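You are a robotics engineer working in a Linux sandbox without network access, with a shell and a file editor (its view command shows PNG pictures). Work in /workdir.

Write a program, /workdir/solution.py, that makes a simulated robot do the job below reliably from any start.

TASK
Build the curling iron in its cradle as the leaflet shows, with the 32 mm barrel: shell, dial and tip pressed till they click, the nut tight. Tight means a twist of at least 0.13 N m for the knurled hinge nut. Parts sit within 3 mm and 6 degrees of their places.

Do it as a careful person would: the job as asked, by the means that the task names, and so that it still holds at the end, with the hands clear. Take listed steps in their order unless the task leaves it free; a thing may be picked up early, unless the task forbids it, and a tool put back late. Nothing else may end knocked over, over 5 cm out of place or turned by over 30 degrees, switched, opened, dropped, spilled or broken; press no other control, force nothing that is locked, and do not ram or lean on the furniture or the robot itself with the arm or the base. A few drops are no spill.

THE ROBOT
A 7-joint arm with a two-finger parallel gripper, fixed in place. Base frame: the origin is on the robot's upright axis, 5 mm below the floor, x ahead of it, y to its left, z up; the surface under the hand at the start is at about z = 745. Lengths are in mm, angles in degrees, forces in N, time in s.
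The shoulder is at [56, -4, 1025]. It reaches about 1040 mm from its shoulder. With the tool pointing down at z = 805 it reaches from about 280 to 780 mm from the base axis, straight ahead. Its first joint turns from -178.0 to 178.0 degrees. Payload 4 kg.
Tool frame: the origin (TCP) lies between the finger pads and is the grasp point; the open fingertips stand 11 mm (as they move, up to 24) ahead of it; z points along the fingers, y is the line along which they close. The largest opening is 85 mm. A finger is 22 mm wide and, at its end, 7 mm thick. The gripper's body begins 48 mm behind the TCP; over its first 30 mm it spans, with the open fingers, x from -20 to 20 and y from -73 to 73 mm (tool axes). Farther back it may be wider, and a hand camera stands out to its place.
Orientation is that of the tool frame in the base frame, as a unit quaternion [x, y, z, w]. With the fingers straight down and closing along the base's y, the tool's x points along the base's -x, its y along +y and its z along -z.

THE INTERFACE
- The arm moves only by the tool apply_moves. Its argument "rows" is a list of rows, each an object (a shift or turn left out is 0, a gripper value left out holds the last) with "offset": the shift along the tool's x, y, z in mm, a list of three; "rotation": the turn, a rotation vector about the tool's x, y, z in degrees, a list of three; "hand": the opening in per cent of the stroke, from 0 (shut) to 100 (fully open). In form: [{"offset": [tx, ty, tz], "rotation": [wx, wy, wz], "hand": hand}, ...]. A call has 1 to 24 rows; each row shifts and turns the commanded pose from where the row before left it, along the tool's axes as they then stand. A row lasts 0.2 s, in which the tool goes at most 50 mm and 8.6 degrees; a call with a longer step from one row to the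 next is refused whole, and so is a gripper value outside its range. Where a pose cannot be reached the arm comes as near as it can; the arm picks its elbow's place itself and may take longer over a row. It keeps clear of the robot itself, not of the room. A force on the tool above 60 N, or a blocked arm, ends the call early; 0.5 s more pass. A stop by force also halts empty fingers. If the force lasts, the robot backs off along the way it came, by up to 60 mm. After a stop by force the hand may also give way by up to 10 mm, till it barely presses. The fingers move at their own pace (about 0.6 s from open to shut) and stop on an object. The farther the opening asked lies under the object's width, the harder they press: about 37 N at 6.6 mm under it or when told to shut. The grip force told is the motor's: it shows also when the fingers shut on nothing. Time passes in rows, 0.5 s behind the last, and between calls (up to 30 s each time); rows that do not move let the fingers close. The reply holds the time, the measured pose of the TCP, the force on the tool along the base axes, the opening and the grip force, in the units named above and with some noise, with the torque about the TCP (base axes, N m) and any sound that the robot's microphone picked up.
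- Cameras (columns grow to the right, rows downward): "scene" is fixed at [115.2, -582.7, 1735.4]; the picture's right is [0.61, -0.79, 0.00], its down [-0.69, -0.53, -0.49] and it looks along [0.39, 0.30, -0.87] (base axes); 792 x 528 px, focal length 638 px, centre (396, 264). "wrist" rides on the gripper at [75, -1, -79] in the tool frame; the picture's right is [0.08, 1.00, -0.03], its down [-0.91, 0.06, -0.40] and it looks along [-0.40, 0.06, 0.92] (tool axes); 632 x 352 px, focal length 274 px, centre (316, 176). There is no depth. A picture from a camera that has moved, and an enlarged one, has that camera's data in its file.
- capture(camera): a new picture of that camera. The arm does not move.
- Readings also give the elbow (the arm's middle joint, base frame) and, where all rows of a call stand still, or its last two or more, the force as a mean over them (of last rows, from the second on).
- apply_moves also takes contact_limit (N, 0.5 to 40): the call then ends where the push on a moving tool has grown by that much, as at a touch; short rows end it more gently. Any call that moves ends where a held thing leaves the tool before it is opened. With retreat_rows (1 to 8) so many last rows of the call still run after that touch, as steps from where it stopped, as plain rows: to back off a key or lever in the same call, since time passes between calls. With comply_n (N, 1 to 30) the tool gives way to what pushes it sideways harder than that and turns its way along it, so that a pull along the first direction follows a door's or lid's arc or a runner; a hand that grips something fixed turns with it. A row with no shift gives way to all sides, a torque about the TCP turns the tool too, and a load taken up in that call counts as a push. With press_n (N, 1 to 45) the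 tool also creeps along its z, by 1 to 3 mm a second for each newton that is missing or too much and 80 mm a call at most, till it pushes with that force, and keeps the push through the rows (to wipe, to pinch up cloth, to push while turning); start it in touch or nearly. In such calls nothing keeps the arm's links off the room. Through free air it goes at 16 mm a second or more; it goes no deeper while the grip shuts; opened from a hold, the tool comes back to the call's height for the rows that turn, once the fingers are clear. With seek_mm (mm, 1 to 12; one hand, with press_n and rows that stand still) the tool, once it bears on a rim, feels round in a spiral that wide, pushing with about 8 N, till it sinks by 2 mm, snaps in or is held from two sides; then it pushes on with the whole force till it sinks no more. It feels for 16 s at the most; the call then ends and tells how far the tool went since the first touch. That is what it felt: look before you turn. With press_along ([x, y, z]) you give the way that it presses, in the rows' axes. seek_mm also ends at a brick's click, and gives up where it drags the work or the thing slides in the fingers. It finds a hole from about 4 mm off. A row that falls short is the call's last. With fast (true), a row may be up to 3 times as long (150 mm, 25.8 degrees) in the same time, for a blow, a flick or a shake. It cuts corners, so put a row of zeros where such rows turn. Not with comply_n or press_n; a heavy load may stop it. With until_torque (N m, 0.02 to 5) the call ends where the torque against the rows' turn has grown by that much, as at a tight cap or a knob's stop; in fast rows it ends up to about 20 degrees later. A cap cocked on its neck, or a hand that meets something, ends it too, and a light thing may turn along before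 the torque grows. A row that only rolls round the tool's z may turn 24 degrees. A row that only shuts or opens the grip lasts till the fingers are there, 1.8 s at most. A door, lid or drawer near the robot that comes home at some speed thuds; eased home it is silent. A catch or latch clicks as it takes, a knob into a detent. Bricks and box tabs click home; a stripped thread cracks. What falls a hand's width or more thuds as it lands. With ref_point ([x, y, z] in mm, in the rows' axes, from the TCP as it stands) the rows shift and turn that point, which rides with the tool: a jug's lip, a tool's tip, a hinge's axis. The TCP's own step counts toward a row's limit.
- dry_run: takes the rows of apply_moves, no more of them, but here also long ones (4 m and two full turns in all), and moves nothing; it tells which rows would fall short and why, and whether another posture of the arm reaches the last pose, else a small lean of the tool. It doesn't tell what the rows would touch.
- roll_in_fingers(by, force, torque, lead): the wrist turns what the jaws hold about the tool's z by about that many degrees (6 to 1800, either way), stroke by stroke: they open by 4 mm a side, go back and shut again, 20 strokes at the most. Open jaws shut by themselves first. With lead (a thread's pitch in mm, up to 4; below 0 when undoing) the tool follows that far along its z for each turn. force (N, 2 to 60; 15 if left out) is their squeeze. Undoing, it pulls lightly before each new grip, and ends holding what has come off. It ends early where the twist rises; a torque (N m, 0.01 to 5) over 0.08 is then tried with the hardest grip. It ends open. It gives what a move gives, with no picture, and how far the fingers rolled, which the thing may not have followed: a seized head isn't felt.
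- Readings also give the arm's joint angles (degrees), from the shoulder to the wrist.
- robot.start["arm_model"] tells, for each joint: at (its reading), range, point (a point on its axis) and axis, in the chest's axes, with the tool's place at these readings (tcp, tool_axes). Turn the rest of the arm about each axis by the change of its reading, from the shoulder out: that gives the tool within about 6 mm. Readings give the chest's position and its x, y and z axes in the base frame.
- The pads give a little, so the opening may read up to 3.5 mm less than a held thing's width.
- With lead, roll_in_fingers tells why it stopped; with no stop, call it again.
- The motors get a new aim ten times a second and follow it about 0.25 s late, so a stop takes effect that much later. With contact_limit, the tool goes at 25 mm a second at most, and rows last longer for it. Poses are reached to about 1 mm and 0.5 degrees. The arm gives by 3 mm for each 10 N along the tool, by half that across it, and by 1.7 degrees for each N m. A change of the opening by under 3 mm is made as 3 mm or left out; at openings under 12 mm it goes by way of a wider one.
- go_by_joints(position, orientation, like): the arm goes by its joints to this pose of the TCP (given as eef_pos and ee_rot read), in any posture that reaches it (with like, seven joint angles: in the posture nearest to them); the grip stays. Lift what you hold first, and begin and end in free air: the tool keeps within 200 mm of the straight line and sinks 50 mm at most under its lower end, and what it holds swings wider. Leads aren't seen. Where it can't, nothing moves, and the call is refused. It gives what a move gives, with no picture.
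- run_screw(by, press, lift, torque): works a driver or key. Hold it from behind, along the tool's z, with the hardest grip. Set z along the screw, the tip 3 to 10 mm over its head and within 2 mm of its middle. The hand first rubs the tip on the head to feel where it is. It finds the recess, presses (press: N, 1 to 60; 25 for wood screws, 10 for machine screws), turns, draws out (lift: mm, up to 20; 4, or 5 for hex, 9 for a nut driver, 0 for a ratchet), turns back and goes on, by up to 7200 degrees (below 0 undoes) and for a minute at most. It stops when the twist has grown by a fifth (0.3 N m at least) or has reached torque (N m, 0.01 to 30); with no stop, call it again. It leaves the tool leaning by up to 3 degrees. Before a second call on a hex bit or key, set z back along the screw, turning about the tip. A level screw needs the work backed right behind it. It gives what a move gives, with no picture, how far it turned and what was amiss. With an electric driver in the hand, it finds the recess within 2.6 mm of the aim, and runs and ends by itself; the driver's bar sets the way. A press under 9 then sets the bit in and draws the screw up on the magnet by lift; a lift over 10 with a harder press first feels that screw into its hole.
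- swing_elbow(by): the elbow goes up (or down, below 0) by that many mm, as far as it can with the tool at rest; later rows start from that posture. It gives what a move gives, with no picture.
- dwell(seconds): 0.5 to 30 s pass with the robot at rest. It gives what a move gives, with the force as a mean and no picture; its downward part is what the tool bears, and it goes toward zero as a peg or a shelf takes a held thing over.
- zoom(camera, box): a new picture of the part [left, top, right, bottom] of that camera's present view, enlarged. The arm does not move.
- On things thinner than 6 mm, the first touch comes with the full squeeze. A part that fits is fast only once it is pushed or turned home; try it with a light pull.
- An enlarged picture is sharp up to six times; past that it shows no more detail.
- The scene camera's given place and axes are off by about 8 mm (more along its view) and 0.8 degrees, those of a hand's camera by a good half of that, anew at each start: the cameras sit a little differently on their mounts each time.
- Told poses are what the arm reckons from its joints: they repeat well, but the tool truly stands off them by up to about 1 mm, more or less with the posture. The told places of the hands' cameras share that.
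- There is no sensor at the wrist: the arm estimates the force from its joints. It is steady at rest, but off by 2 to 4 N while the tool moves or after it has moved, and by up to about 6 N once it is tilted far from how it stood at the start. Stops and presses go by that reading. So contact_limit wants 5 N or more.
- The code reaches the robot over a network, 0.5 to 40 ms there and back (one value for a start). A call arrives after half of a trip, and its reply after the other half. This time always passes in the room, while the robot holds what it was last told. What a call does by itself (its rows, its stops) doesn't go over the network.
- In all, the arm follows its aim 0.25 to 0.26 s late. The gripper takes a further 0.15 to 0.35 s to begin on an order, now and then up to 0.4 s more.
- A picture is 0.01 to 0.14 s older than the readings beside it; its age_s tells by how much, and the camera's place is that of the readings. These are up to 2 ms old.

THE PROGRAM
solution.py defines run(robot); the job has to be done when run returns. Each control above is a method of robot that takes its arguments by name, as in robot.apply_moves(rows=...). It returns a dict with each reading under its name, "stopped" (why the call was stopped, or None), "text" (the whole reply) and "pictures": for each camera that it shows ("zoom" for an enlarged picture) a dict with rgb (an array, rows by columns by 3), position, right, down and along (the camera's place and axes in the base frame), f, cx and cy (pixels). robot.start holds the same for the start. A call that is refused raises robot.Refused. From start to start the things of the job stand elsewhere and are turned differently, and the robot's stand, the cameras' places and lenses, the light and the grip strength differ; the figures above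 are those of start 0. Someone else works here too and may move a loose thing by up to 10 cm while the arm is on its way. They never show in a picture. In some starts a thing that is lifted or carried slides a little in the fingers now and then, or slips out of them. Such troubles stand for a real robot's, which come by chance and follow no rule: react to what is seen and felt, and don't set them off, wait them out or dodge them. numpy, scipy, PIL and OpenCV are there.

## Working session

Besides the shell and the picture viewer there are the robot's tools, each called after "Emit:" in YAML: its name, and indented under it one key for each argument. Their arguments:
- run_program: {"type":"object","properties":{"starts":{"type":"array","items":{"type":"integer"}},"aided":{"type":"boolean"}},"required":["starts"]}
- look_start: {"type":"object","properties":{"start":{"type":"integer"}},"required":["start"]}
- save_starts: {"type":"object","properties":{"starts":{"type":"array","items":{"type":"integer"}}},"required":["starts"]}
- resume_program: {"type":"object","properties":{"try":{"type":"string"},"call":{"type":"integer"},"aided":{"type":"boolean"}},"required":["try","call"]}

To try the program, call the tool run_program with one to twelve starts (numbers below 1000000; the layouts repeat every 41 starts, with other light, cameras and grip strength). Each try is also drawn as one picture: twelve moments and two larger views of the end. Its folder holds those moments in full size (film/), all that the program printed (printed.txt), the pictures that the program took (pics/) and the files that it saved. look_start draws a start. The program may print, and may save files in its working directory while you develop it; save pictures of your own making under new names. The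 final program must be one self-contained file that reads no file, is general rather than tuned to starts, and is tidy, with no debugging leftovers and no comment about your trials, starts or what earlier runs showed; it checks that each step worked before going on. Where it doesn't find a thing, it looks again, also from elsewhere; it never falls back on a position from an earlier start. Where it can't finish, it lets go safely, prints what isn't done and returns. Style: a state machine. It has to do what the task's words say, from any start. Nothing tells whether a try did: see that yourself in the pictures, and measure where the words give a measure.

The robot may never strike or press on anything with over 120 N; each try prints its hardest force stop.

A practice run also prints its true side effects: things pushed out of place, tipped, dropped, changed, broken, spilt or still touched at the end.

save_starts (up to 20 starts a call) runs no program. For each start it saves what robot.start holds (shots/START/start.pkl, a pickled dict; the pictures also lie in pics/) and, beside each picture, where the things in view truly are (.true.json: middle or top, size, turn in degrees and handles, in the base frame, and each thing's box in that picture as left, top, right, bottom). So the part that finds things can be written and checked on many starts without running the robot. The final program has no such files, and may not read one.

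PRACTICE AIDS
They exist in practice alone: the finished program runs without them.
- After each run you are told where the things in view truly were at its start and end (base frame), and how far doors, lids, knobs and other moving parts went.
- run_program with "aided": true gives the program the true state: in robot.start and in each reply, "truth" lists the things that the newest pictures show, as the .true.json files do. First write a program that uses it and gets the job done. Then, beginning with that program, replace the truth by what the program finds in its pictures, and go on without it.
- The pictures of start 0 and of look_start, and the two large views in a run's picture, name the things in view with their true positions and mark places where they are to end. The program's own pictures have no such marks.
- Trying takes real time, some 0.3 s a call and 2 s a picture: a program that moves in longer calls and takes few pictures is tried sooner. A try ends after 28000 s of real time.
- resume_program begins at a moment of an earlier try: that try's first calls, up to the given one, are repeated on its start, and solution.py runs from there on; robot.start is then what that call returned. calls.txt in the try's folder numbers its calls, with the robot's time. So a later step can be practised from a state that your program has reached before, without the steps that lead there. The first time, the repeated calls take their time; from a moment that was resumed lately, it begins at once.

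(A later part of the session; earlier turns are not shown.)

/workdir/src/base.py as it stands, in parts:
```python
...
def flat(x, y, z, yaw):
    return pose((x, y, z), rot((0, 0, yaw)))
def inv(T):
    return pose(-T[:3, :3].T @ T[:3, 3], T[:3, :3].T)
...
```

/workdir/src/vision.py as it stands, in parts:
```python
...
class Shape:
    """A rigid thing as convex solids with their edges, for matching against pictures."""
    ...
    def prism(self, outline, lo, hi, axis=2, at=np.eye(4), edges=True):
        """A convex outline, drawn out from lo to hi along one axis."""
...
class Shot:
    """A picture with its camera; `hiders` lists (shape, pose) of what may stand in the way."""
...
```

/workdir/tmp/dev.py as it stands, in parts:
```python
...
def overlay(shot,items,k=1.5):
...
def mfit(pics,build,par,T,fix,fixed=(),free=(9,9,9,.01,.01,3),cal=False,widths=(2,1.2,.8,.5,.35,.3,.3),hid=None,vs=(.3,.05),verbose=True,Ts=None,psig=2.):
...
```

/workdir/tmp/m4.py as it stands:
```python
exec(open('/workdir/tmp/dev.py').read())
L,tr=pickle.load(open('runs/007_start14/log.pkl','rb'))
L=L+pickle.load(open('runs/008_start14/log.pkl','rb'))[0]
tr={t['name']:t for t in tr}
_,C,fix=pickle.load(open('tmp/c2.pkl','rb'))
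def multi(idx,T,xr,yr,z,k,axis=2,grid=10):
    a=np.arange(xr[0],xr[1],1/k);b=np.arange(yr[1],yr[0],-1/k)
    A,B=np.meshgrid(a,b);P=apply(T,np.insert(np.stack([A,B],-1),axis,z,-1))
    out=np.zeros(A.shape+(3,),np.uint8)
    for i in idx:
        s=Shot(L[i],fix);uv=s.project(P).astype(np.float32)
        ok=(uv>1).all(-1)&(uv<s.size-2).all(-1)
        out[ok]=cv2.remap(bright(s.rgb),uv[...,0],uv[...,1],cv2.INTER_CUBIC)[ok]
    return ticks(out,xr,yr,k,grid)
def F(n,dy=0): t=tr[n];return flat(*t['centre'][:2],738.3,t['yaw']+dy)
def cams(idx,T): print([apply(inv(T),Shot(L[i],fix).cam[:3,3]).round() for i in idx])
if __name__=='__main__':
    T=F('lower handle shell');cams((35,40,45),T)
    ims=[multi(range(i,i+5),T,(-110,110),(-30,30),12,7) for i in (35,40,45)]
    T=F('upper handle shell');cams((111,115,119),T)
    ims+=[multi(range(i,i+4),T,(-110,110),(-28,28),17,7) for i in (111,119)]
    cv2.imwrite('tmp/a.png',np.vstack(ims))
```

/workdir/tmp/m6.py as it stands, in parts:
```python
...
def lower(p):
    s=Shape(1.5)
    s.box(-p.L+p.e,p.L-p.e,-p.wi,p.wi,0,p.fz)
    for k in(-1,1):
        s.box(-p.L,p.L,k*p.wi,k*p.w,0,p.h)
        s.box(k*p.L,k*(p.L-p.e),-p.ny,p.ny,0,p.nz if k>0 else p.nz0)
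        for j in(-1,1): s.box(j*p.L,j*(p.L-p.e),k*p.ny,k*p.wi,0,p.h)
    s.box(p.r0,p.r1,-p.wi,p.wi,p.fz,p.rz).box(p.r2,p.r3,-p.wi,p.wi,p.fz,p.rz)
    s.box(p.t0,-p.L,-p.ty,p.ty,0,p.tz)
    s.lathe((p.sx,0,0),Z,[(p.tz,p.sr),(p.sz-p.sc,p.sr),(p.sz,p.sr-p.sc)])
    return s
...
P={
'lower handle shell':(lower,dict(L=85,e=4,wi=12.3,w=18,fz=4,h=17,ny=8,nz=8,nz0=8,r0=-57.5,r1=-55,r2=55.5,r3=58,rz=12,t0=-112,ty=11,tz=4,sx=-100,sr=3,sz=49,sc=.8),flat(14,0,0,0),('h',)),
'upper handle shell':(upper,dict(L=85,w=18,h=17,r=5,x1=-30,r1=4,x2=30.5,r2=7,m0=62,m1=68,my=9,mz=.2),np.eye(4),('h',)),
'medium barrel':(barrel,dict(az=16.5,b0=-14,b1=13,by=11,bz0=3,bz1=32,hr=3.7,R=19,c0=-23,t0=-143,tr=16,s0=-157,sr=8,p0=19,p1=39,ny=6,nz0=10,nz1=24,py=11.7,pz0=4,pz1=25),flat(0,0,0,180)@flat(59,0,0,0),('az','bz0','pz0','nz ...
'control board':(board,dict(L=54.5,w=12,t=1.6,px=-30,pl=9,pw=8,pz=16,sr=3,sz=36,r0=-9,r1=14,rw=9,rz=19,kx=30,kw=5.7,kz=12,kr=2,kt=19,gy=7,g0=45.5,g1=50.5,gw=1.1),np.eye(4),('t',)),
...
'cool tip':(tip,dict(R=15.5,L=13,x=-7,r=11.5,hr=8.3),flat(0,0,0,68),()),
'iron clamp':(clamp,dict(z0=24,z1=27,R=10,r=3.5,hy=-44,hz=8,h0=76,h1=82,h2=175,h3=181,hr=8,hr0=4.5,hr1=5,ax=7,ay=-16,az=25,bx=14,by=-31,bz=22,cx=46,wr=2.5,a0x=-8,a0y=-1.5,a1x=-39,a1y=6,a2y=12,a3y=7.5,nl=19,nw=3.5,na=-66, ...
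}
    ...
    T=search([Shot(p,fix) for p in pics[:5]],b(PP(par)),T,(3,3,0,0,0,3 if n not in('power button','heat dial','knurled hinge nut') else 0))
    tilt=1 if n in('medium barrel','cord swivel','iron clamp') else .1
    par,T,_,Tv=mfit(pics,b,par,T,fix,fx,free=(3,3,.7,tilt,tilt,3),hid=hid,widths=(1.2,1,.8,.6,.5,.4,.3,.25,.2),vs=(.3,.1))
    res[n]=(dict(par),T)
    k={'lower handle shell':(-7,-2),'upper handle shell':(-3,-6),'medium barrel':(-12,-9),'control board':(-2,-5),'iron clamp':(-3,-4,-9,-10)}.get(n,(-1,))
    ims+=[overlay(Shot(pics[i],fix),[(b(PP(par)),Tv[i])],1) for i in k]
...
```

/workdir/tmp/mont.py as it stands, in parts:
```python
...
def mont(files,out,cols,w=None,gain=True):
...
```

View /workdir/tmp/a.png

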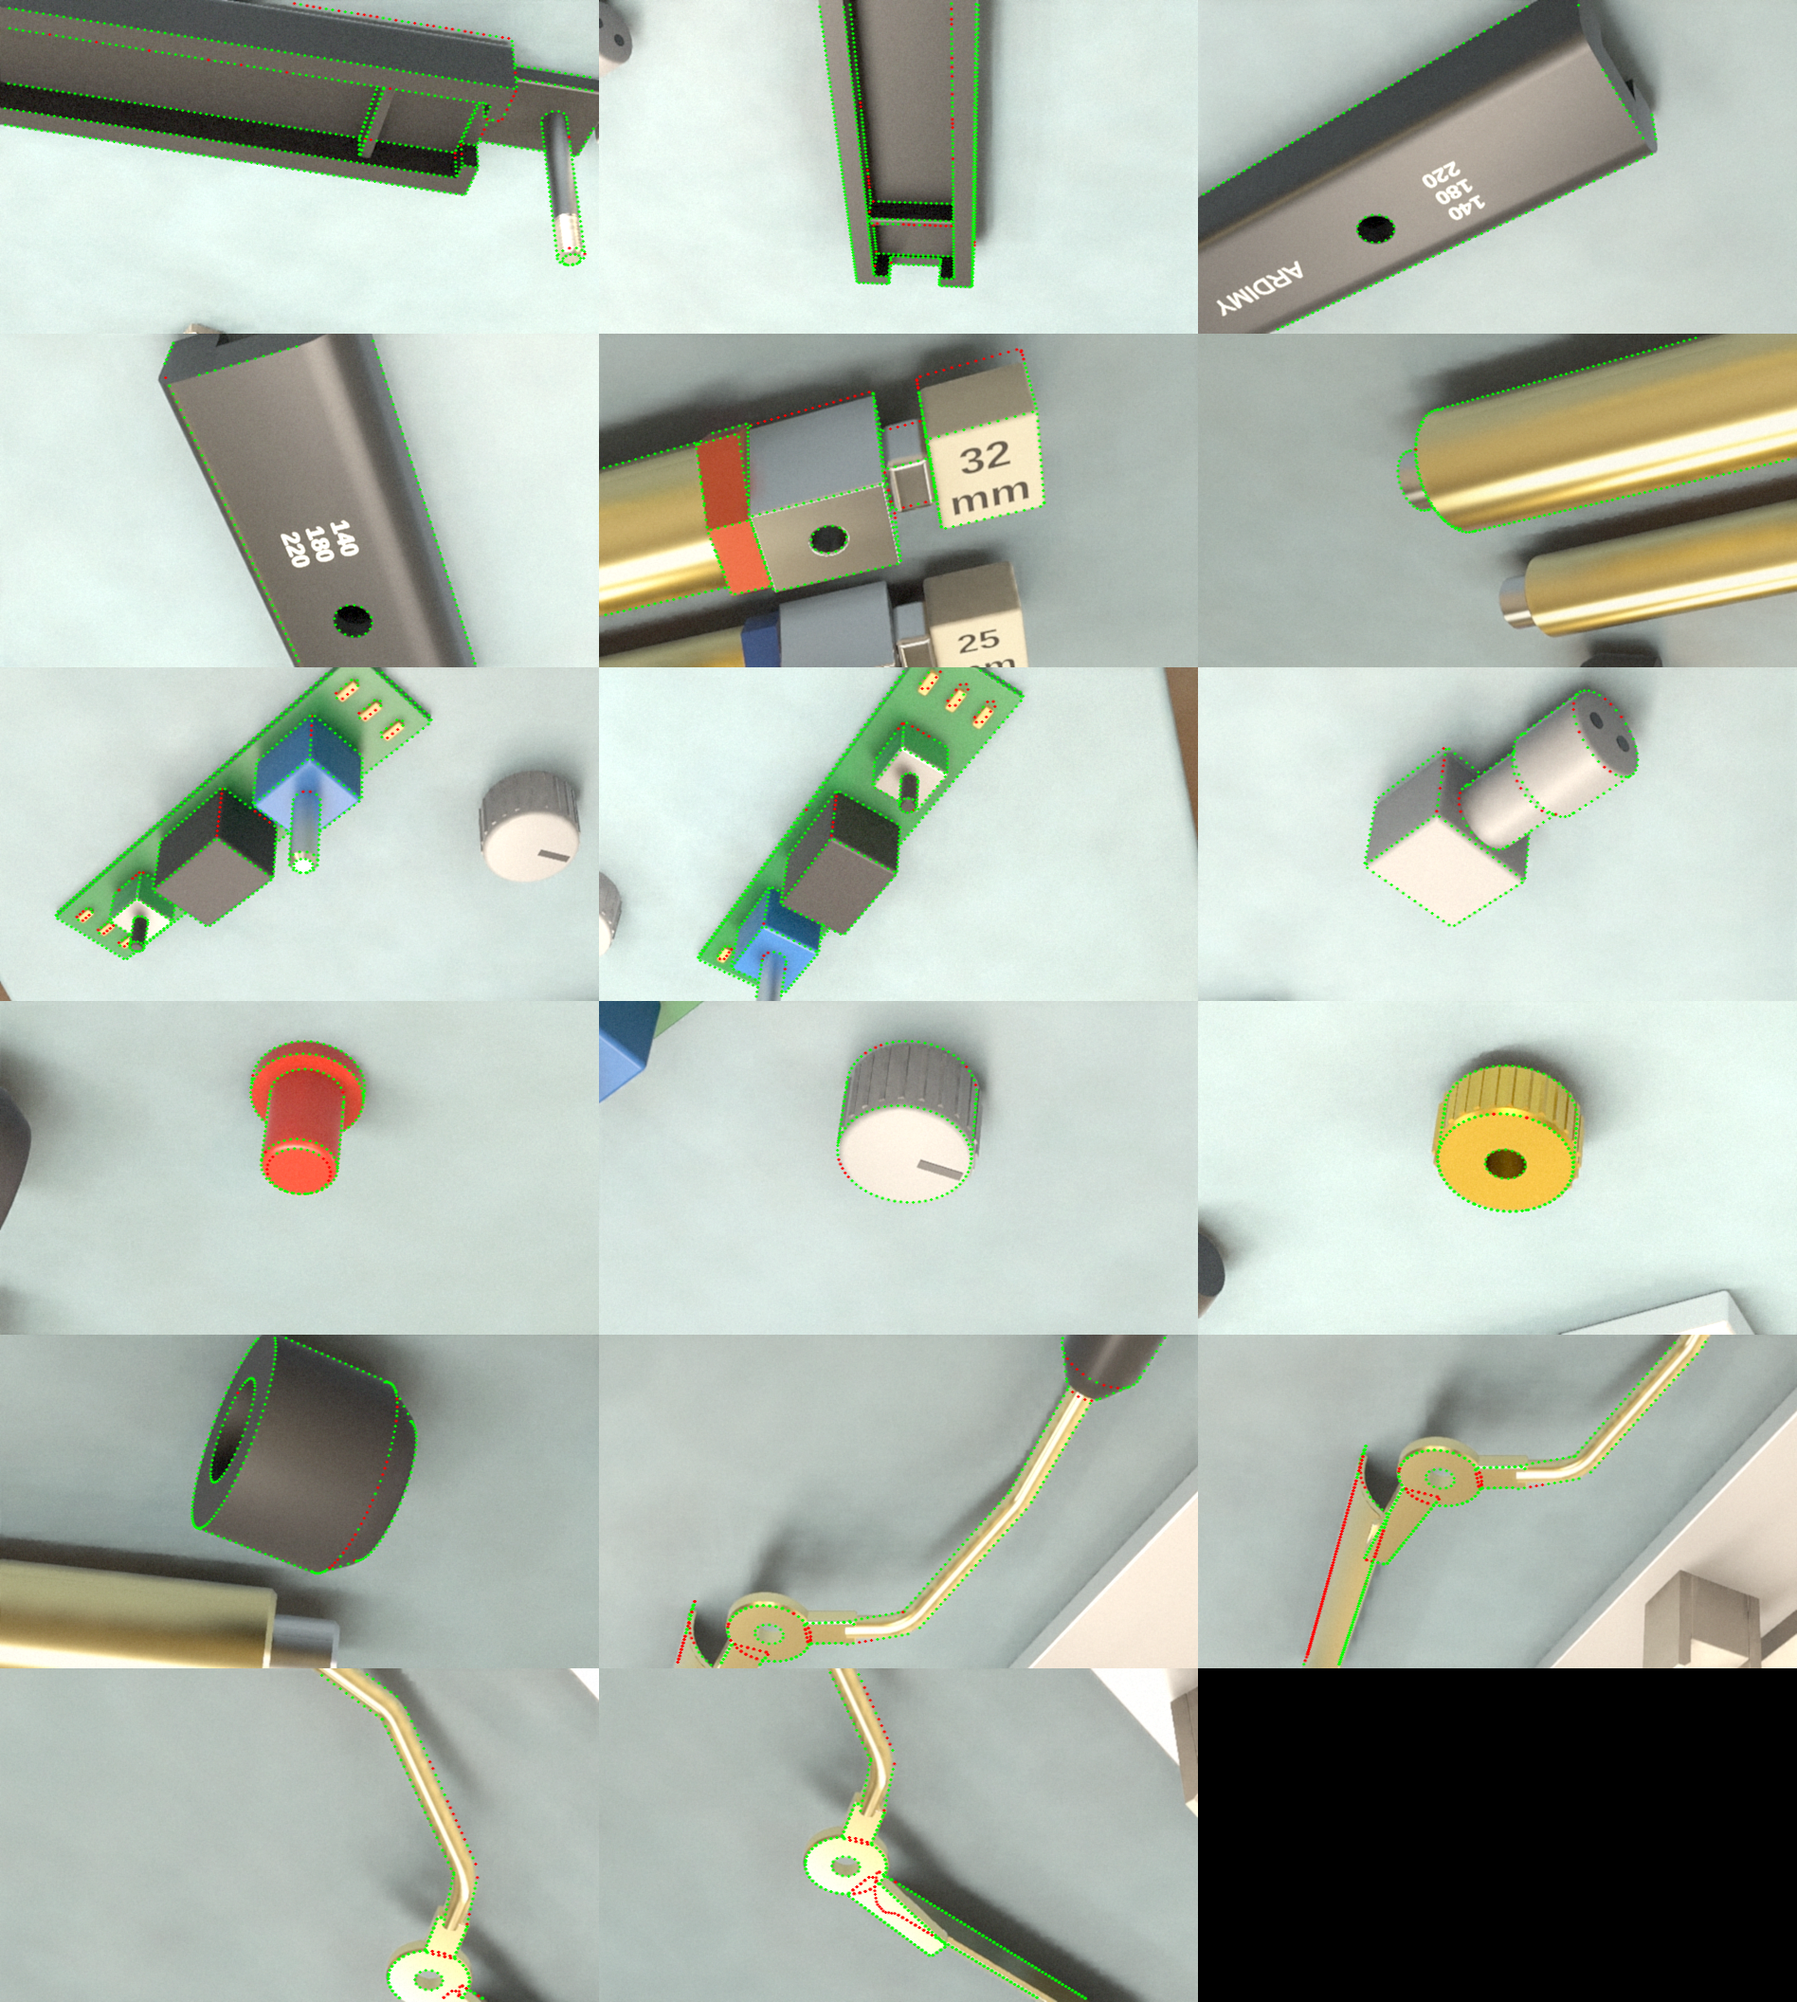

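```bash
cd /workdir; python3 - <<'E'
s=open('tmp/m6.py').read()
s=s.replace("s.box(-p.L,p.L,k*p.wi,k*p.w,0,p.h)","s.prism([(k*p.wi,0),(k*(p.w-p.cy),0),(k*p.w,p.cz),(k*p.w,p.h),(k*p.wi,p.h)],-p.L,p.L,0)")
s=s.replace("fz=4,h=17,ny=8,nz=8,nz0=8,r0=-57.5,r1=-55,r2=55.5,r3=58,rz=12,t0=-112,ty=11,tz=4,sx=-100,","cy=2,cz=4,fz=8.3,h=17,ny=8,nz=9.3,nz0=9.3,r0=-57.6,r1=-55.3,r2=55.3,r3=57.6,rz=14.8,t0=-112.7,ty=10.7,tz=4.7,sx=-102.3,")
s=s.replace("bz0=3,bz1=32,hr=3.7","bz0=5,bz1=33.3,hr=3.6").replace("s0=-157,sr=8,p0=19,p1=39,ny=6,nz0=10,nz1=24,py=11.7,pz0=4,pz1=25),flat(0,0,0,180)@flat(59,0,0,0),('az','bz0','pz0','nz0')","s0=-154.4,sr=8,p0=21.8,p1=42.1,ny=5.8,nz0=11,nz1=22.5,py=11.7,pz0=8.3,pz1=24.7),flat(0,0,0,180)@flat(57,0,0,0),('az',)")
s=s.replace("z0=24,z1=27,R=10,r=3.5,hy=-44,hz=8,h0=76,h1=82,h2=175,h3=181,hr=8,hr0=4.5,hr1=5,ax=7,ay=-16,az=25,bx=14,by=-31,bz=22,cx=46","z0=21.2,z1=25.1,R=10,r=3.5,hy=-44,hz=8.5,h0=77.8,h1=85,h2=177,h3=183.3,hr=8.5,hr0=4,hr1=5.9,ax=7,ay=-16.6,az=24,bx=14.2,by=-30.5,bz=22.5,cx=47").replace("s0=-25,s1=62,sr=18,sz=8,st=1.5","s0=-15,s1=62,sr=18.2,sz=4.7,st=1.5").replace("flat(-23,16.5,0,0),())","flat(-23,16.5,0,0),('st','ax','a0x'))")
s=s.replace("tilt=1 if n in('medium barrel','cord swivel','iron clamp') else .1","tilt=1 if n in('medium barrel','cord swivel') else .1")
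s=s.replace("(-3,-4,-9,-10)","(-2,-4,-9,-10,-16)")
open('tmp/m6.py','w').write(s)
E
python3 tmp/m6.py lower barrel clamp | grep -v '^view'
cat > tmp/m7.py <<'E'
exec(open('/workdir/tmp/m4.py').read().split("if __name")[0])
def pads(p):
    s=Shape(1)
    for k in(-1,1): s.prism([(-p.w,p.z0),(p.w,p.z0),(p.w,p.z1-p.cz),(p.w-p.cx,p.z1),(p.cx-p.w,p.z1),(-p.w,p.z1-p.cz)],*sorted((k*p.g,k*(p.g+p.t))),1)
    return s
ims=[]
for i,z in zip(range(134,146,2),(11,17,20.5,23,24,24)):
    pics=L[i:i+2];g=pics[0]['gap']
    print(g)
    par,T,_,Tv=mfit(pics,pads,dict(w=11,z0=z-37.5,z1=z,cz=4,cx=3,g=g/2+.01,t=6.5),pics[0]['T'],fix,('w',),free=(2,2,.01,.01,.01,.01),vs=(.001,.001),widths=(1.5,1.2,1,.8,.5,.3,.2,.2))
    print((inv(pics[0]['T'])@T)[:3,3])
    if i in(134,140): ims+=[overlay(Shot(p,fix),[(pads(par),T)],1.4) for p in pics]
mont(ims,'tmp/b.png',2,gain=False)
E
python3 tmp/m7.py | grep -v '^view\|^share'
```

```text
lower handle shell
85.1
z0=-27.44(±0.7), z1=11.93(±1.3), cz=5.89(±0.7), cx=4.21(±0.6), g=43.23(±0.6), t=5.05(±0.2)
[ 1.16  0.26 -0.  ]
59.2
z0=-18.68(±0.7), z1=18.35(±1.1), cz=3.75(±0.7), cx=2.36(±0.4), g=29.47(±0.3), t=6.46(±0.2)
[0.59 0.24 0.  ]
41.9
z0=-15.45(±0.8), z1=21.48(±1.2), cz=3.68(±0.8), cx=2.20(±0.5), g=21.06(±0.2), t=6.47(±0.2)
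[0.49 0.24 0.  ]
25.3
z0=-13.58(±0.8), z1=23.62(±1.3), cz=3.62(±1.0), cx=2.99(±1.8), g=12.65, t=6.56(±0.2)
[0.1 0.3 0. ]
13.1
z0=-13.02(±0.9), z1=24.39(±1.5), cz=3.67(±1.3), cx=2.99(±1.9), g=6.67, t=6.60
[-0.1   0.31  0.  ]
0.0
z0=-13.30(±0.9), z1=24.29(±1.6), cz=3.71(±1.6), cx=3.00(±2.0), g=-0.42(±1.4), t=6.07(±1.4)
[-0.2   0.33  0.  ]Traceback (most recent call last):
  File "/workdir/tmp/m6.py", line 83, in <module>
    par,T,_,Tv=mfit(pics,b,par,T,fix,fx,free=(3,3,.7,tilt,tilt,3),hid=hid,widths=(1.2,1,.8,.6,.5,.4,.3,.25,.2),vs=(.3,.1))
               ~~~~^^^^^^^^^^^^^^^^^^^^^^^^^^^^^^^^^^^^^^^^^^^^^^^^^^^^^^^^^^^^^^^^^^^^^^^^^^^^^^^^^^^^^^^^^^^^^^^^^^^^^^^
  File "<string>", line 52, in mfit
  File "<string>", line 116, in edges
IndexError: boolean index did not match indexed array along axis 0; size of axis is 2540 but size of corresponding boolean axis is 2530
```

View /workdir/tmp/a.png

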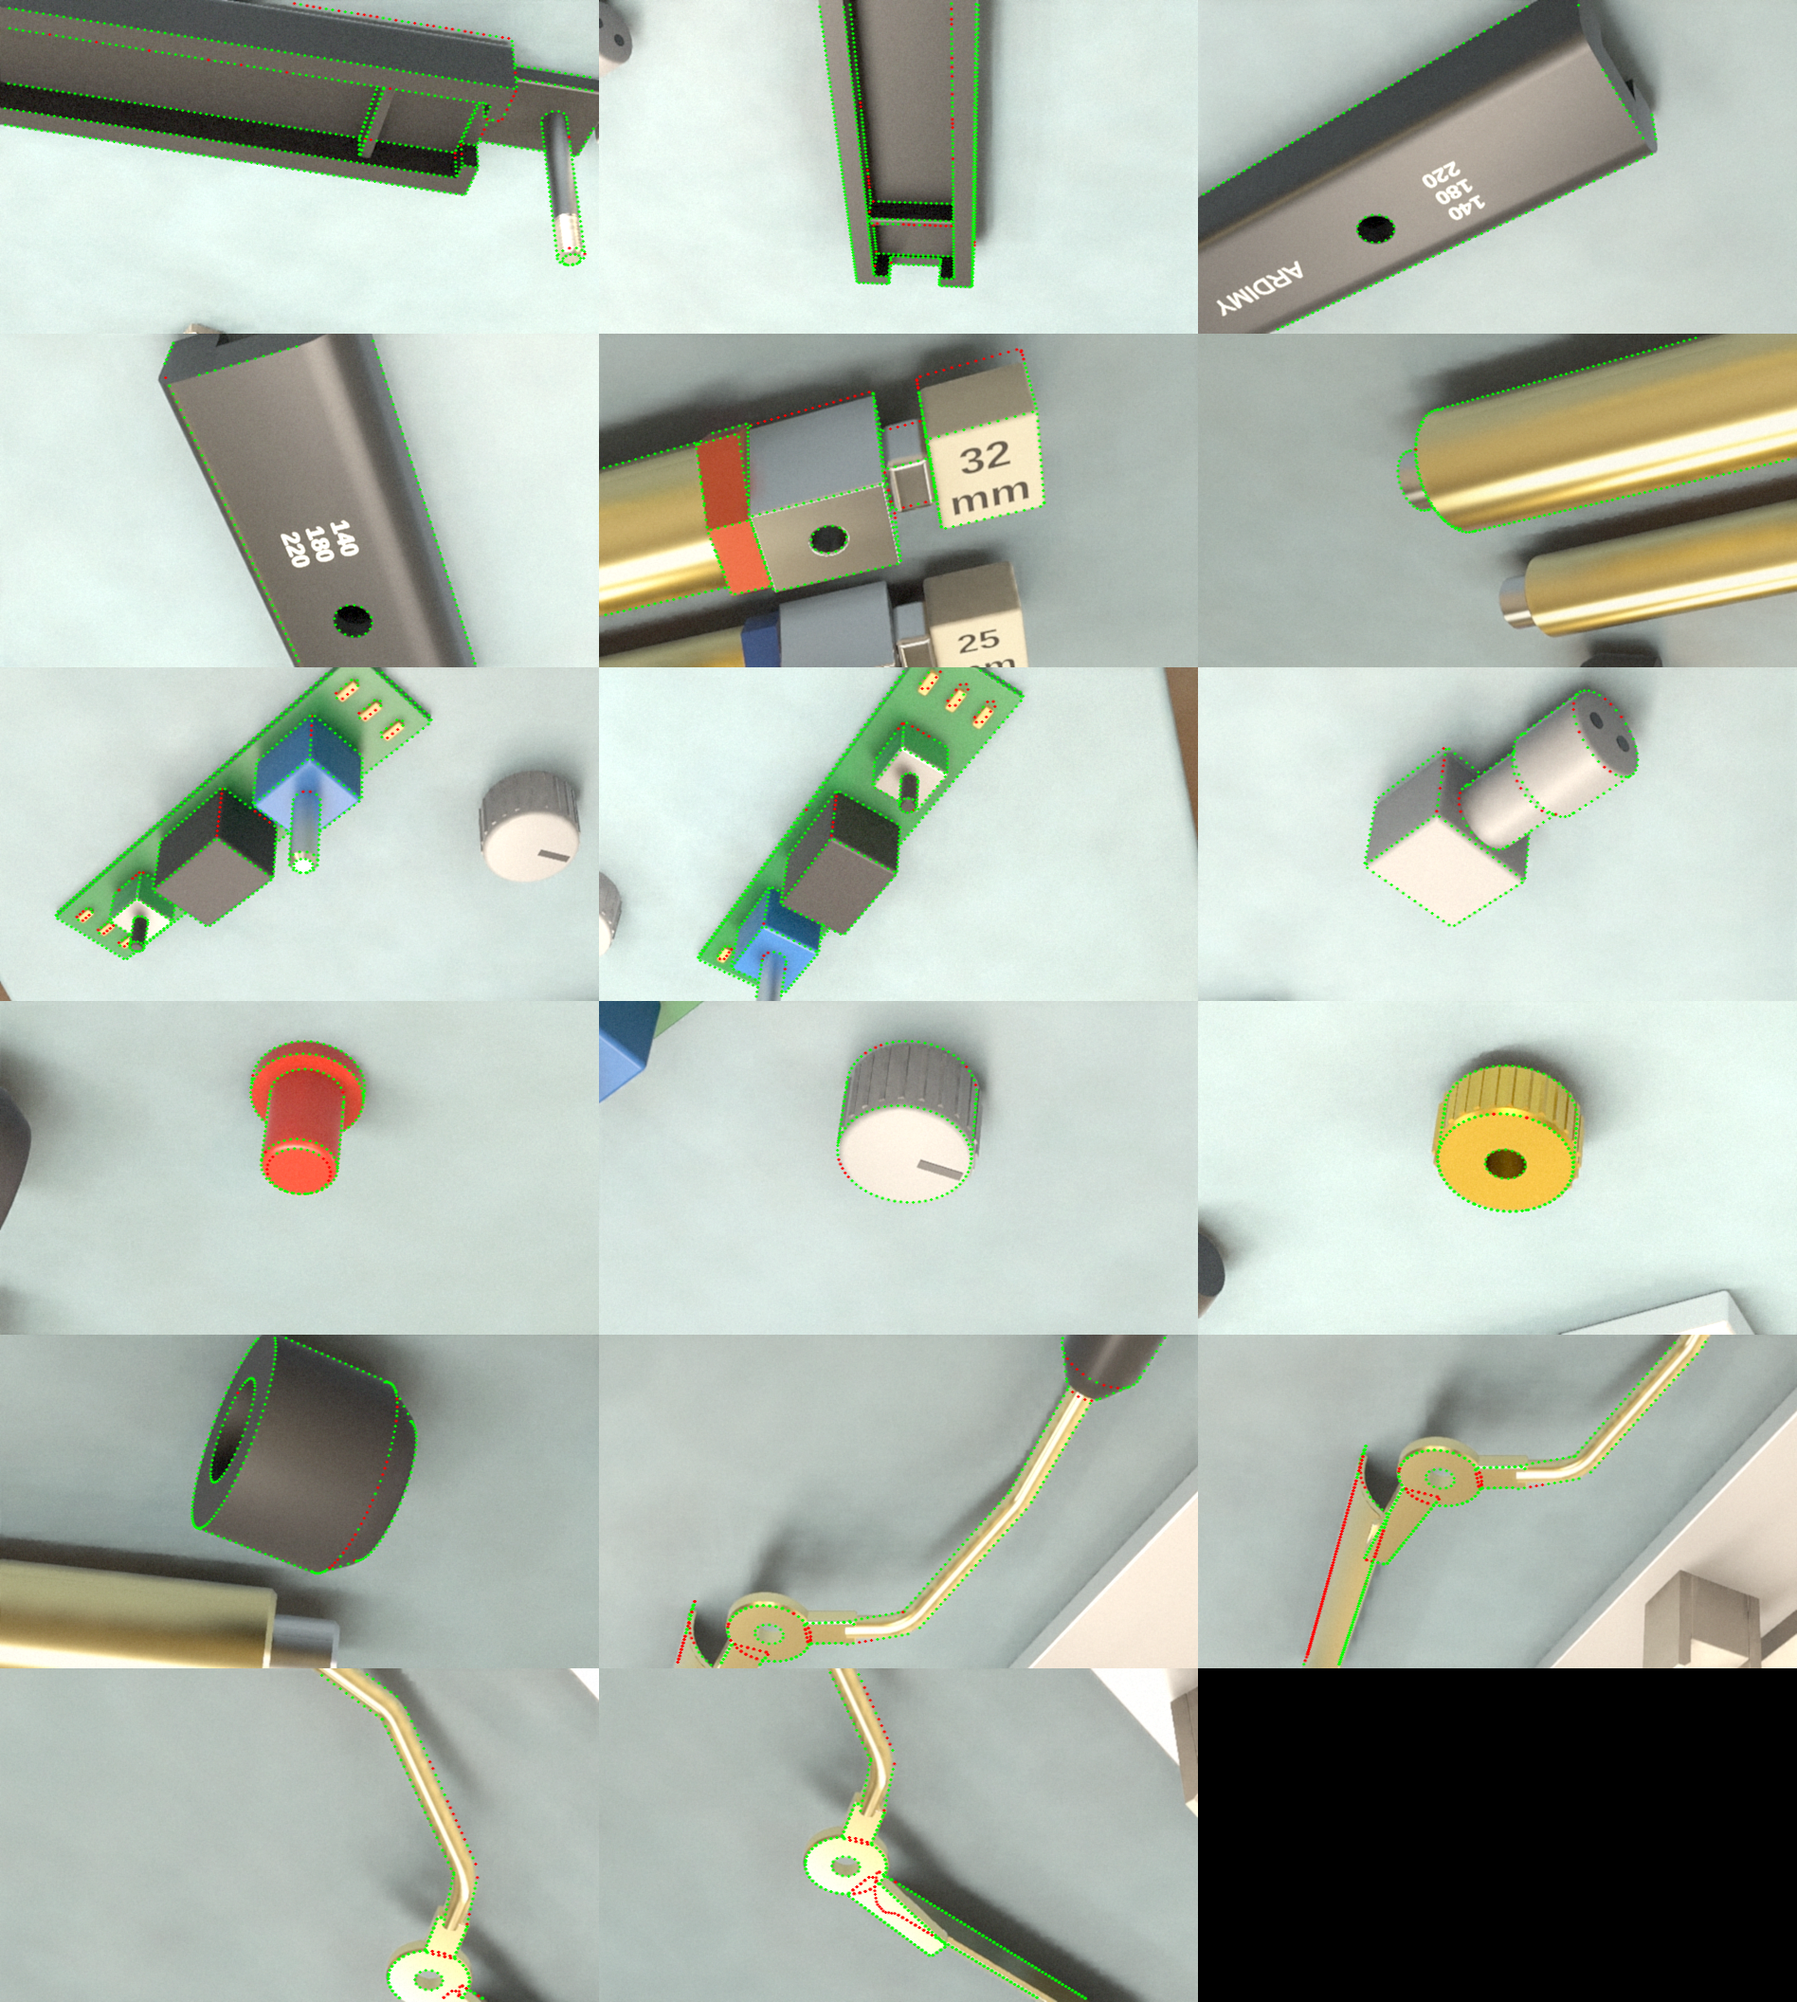

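View /workdir/tmp/b.png

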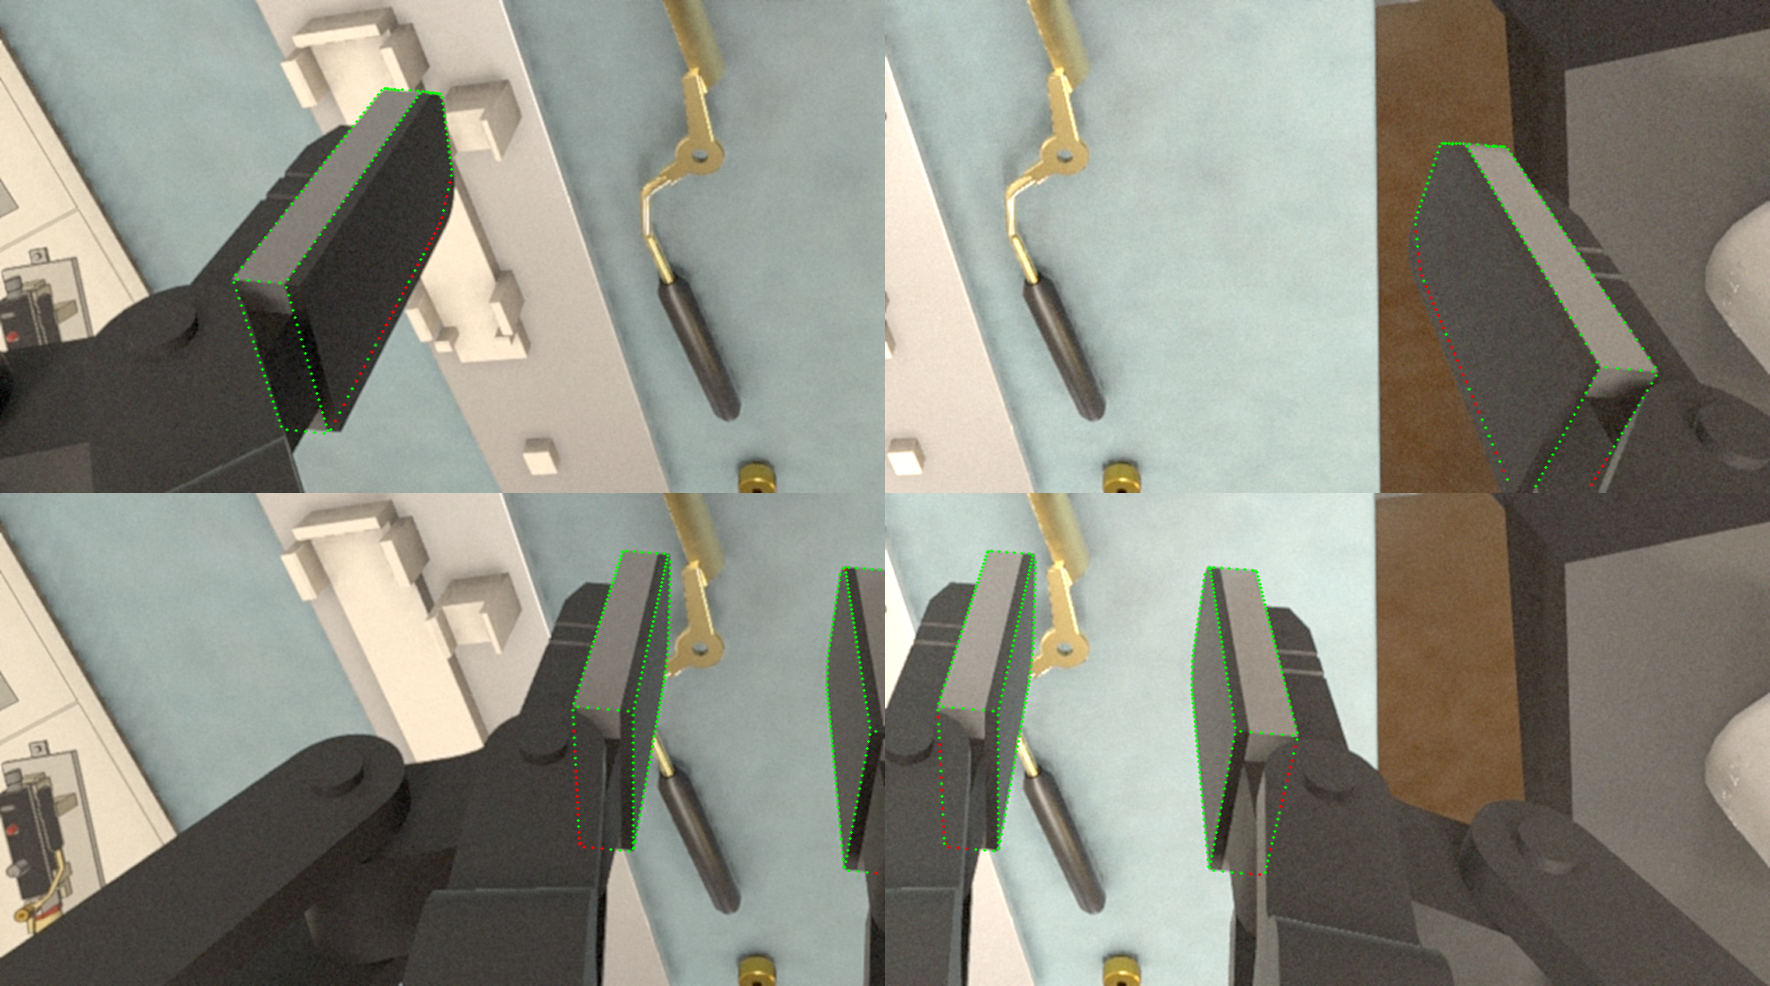

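```bash
cd /workdir; ls; ls src tmp runs; cat src/base.py
```

```text
pics
runs
shots
solution.py
src
start0
tmp
runs:
002_start0
003_start0
004_start0
005_start0
006_start14
007_start14
008_start14

src:
base.py
vision.py

tmp:
a.png
b.png
c.png
c0.pkl
c1.pkl
c2.pkl
dev.py
e1.py
e2.py
e3.py
e4.py
e5.py
leaf.png
leaf.py
leaf_a.png
leaf_b.png
leaf_c.png
leaf_d.png
m1.py
m2.py
m3.py
m4.py
m5.py
m6.py
m7.py
mont.py
parts.pkl
tab.py
tab2.py
import numpy as np, cv2, time, pickle
from scipy.spatial.transform import Rotation as Rot

def rot(v):
    return Rot.from_rotvec(np.asarray(v, float), degrees=True).as_matrix()
def rotvec(R):
    return Rot.from_matrix(R).as_rotvec(degrees=True)
def pose(p=(0, 0, 0), R=None):
    T = np.eye(4); T[:3, 3] = p
    if R is not None: T[:3, :3] = R
    return T
def flat(x, y, z, yaw):
    return pose((x, y, z), rot((0, 0, yaw)))
def inv(T):
    return pose(-T[:3, :3].T @ T[:3, 3], T[:3, :3].T)
def apply(T, P):
    return np.asarray(P, float) @ T[:3, :3].T + T[:3, 3]
def down(p, yaw, pitch=0, roll=0):
    return pose(p, rot((0, 0, yaw)) @ rot((180, 0, 0)) @ rot((0, pitch, 0)) @ rot((roll, 0, 0)))
def wrap(a):
    return (a + 180) % 360 - 180

class Kin:
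    def __init__(self, start):
        m = start['arm_model']
        self.q0 = np.array(m['at']); self.range = np.array(m['range'])
        C = pose(start['chest position'], np.array(start['chest axes']).T)
        self.point = apply(C, m['point']); self.axis = np.array(m['axis']) @ C[:3, :3].T
        self.axis /= np.linalg.norm(self.axis, axis=1)[:, None]
        self.T0 = C @ pose(m['tcp'], Rot.from_matrix(np.array(m['tool_axes']).T).as_matrix())
    def fk(self, q):
        T = np.eye(4); P = []; A = []
        for p, a, d in zip(self.point, self.axis, np.radians(q - self.q0)):
            P.append(apply(T, p)); A.append(T[:3, :3] @ a)
            R = cv2.Rodrigues(a * d)[0]
            T = T @ pose(p - R @ p, R)
        return T @ self.T0, np.array(P), np.array(A)
    def ik(self, T, q):
        q = np.array(q, float)
        for _ in range(80):
            F, P, A = self.fk(q)
            e = np.r_[T[:3, 3] - F[:3, 3], 300 * cv2.Rodrigues(T[:3, :3] @ F[:3, :3].T)[0].ravel()]
            if np.linalg.norm(e) < .05: return q
            J = np.vstack([np.cross(A, F[:3, 3] - P).T, 300 * A.T])
            W = np.array([1, 1, .2, 1, 1, 1, 1.])
            dq = W * (J.T @ np.linalg.solve((J * W) @ J.T + 25 * np.eye(6), e))
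            q += np.degrees(dq) * min(1, .4 / np.abs(dq).max())
        return None
    def seed(self, T):
        w = T[:3, 3] - 310 * T[:3, 2]
        az = np.degrees(np.arctan2(w[1], w[0] - 60))
        yaw = np.degrees(np.arctan2(T[1, 0], T[0, 0]))
        return np.array([az, 35, 0, 70, 0, 75, wrap(yaw - az)])

class Arm:
    def __init__(self, robot):
        self.robot = robot; self.r = robot.start; self.kin = Kin(robot.start); self.log = []; self.n=0; self.cmd=self.T
    def call(self, name, **kw):
        t = time.time()
        r = getattr(self.robot, name)(**kw)
        self.dt = time.time() - t; self.n+=1
        if 'eef_pos' in r: self.r = r
        return r
    @property
    def T(self):
        return pose(self.r['eef_pos'], Rot.from_quat(self.r['ee_rot']).as_matrix())
    def show(self, tag=''):
        r = self.r
        print(self.n,tag, 't', r['clock'], 'dt %.1f' % self.dt, r['eef_pos'], r['ee_rot'], 'F', r['ft_force'], 'M', r['moment'], 'gap', r['finger_gap'], r['gripper_force'], r['joint angles'], r['stopped'], list(r.get('pictures', {})))
    def rows(self, A, B, step=45, turn=8, n=1):
        w = rotvec(A[:3, :3].T @ B[:3, :3]); d = B[:3, 3] - A[:3, 3]
        n = int(max(n, np.ceil(np.linalg.norm(d) / step), np.ceil(np.linalg.norm(w) / turn)))
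        return [{'offset': ((A[:3, :3] @ rot(w * i / n)).T @ d / n).tolist(), 'rotation': (w / n).tolist()} for i in range(n)]
    def line(self, T, step=45, turn=8, rest=0, **kw):
        rows = self.rows(self.cmd, T, step, turn) + [{}] * rest; self.cmd=T.copy()
        for i in range(0, len(rows), 24):
            r = self.call('apply_moves', rows=rows[i:i + 24], **kw)
            if r['stopped']:
                self.cmd=self.T; break
        return r
    def jump(self, T):
        q = self.kin.ik(T, self.kin.seed(T)); self.cmd=T.copy()
        return self.call('go_by_joints', position=T[:3, 3].tolist(), orientation=Rot.from_matrix(T[:3, :3]).as_quat().tolist(), like=q.tolist())
    def snap(self, box=None, tag=''):
        r = self.call('capture', camera='wrist') if box is None else self.call('zoom', camera='wrist', box=[int(b) for b in box])
        p = dict(list(r['pictures'].values())[0]); p['T'] = self.T; p['gap'] = self.r['finger_gap']; p['tag'] = tag; p['q']=self.r['joint angles']; p['truth']=r.get('truth')
        self.log.append(p)
        return r
```

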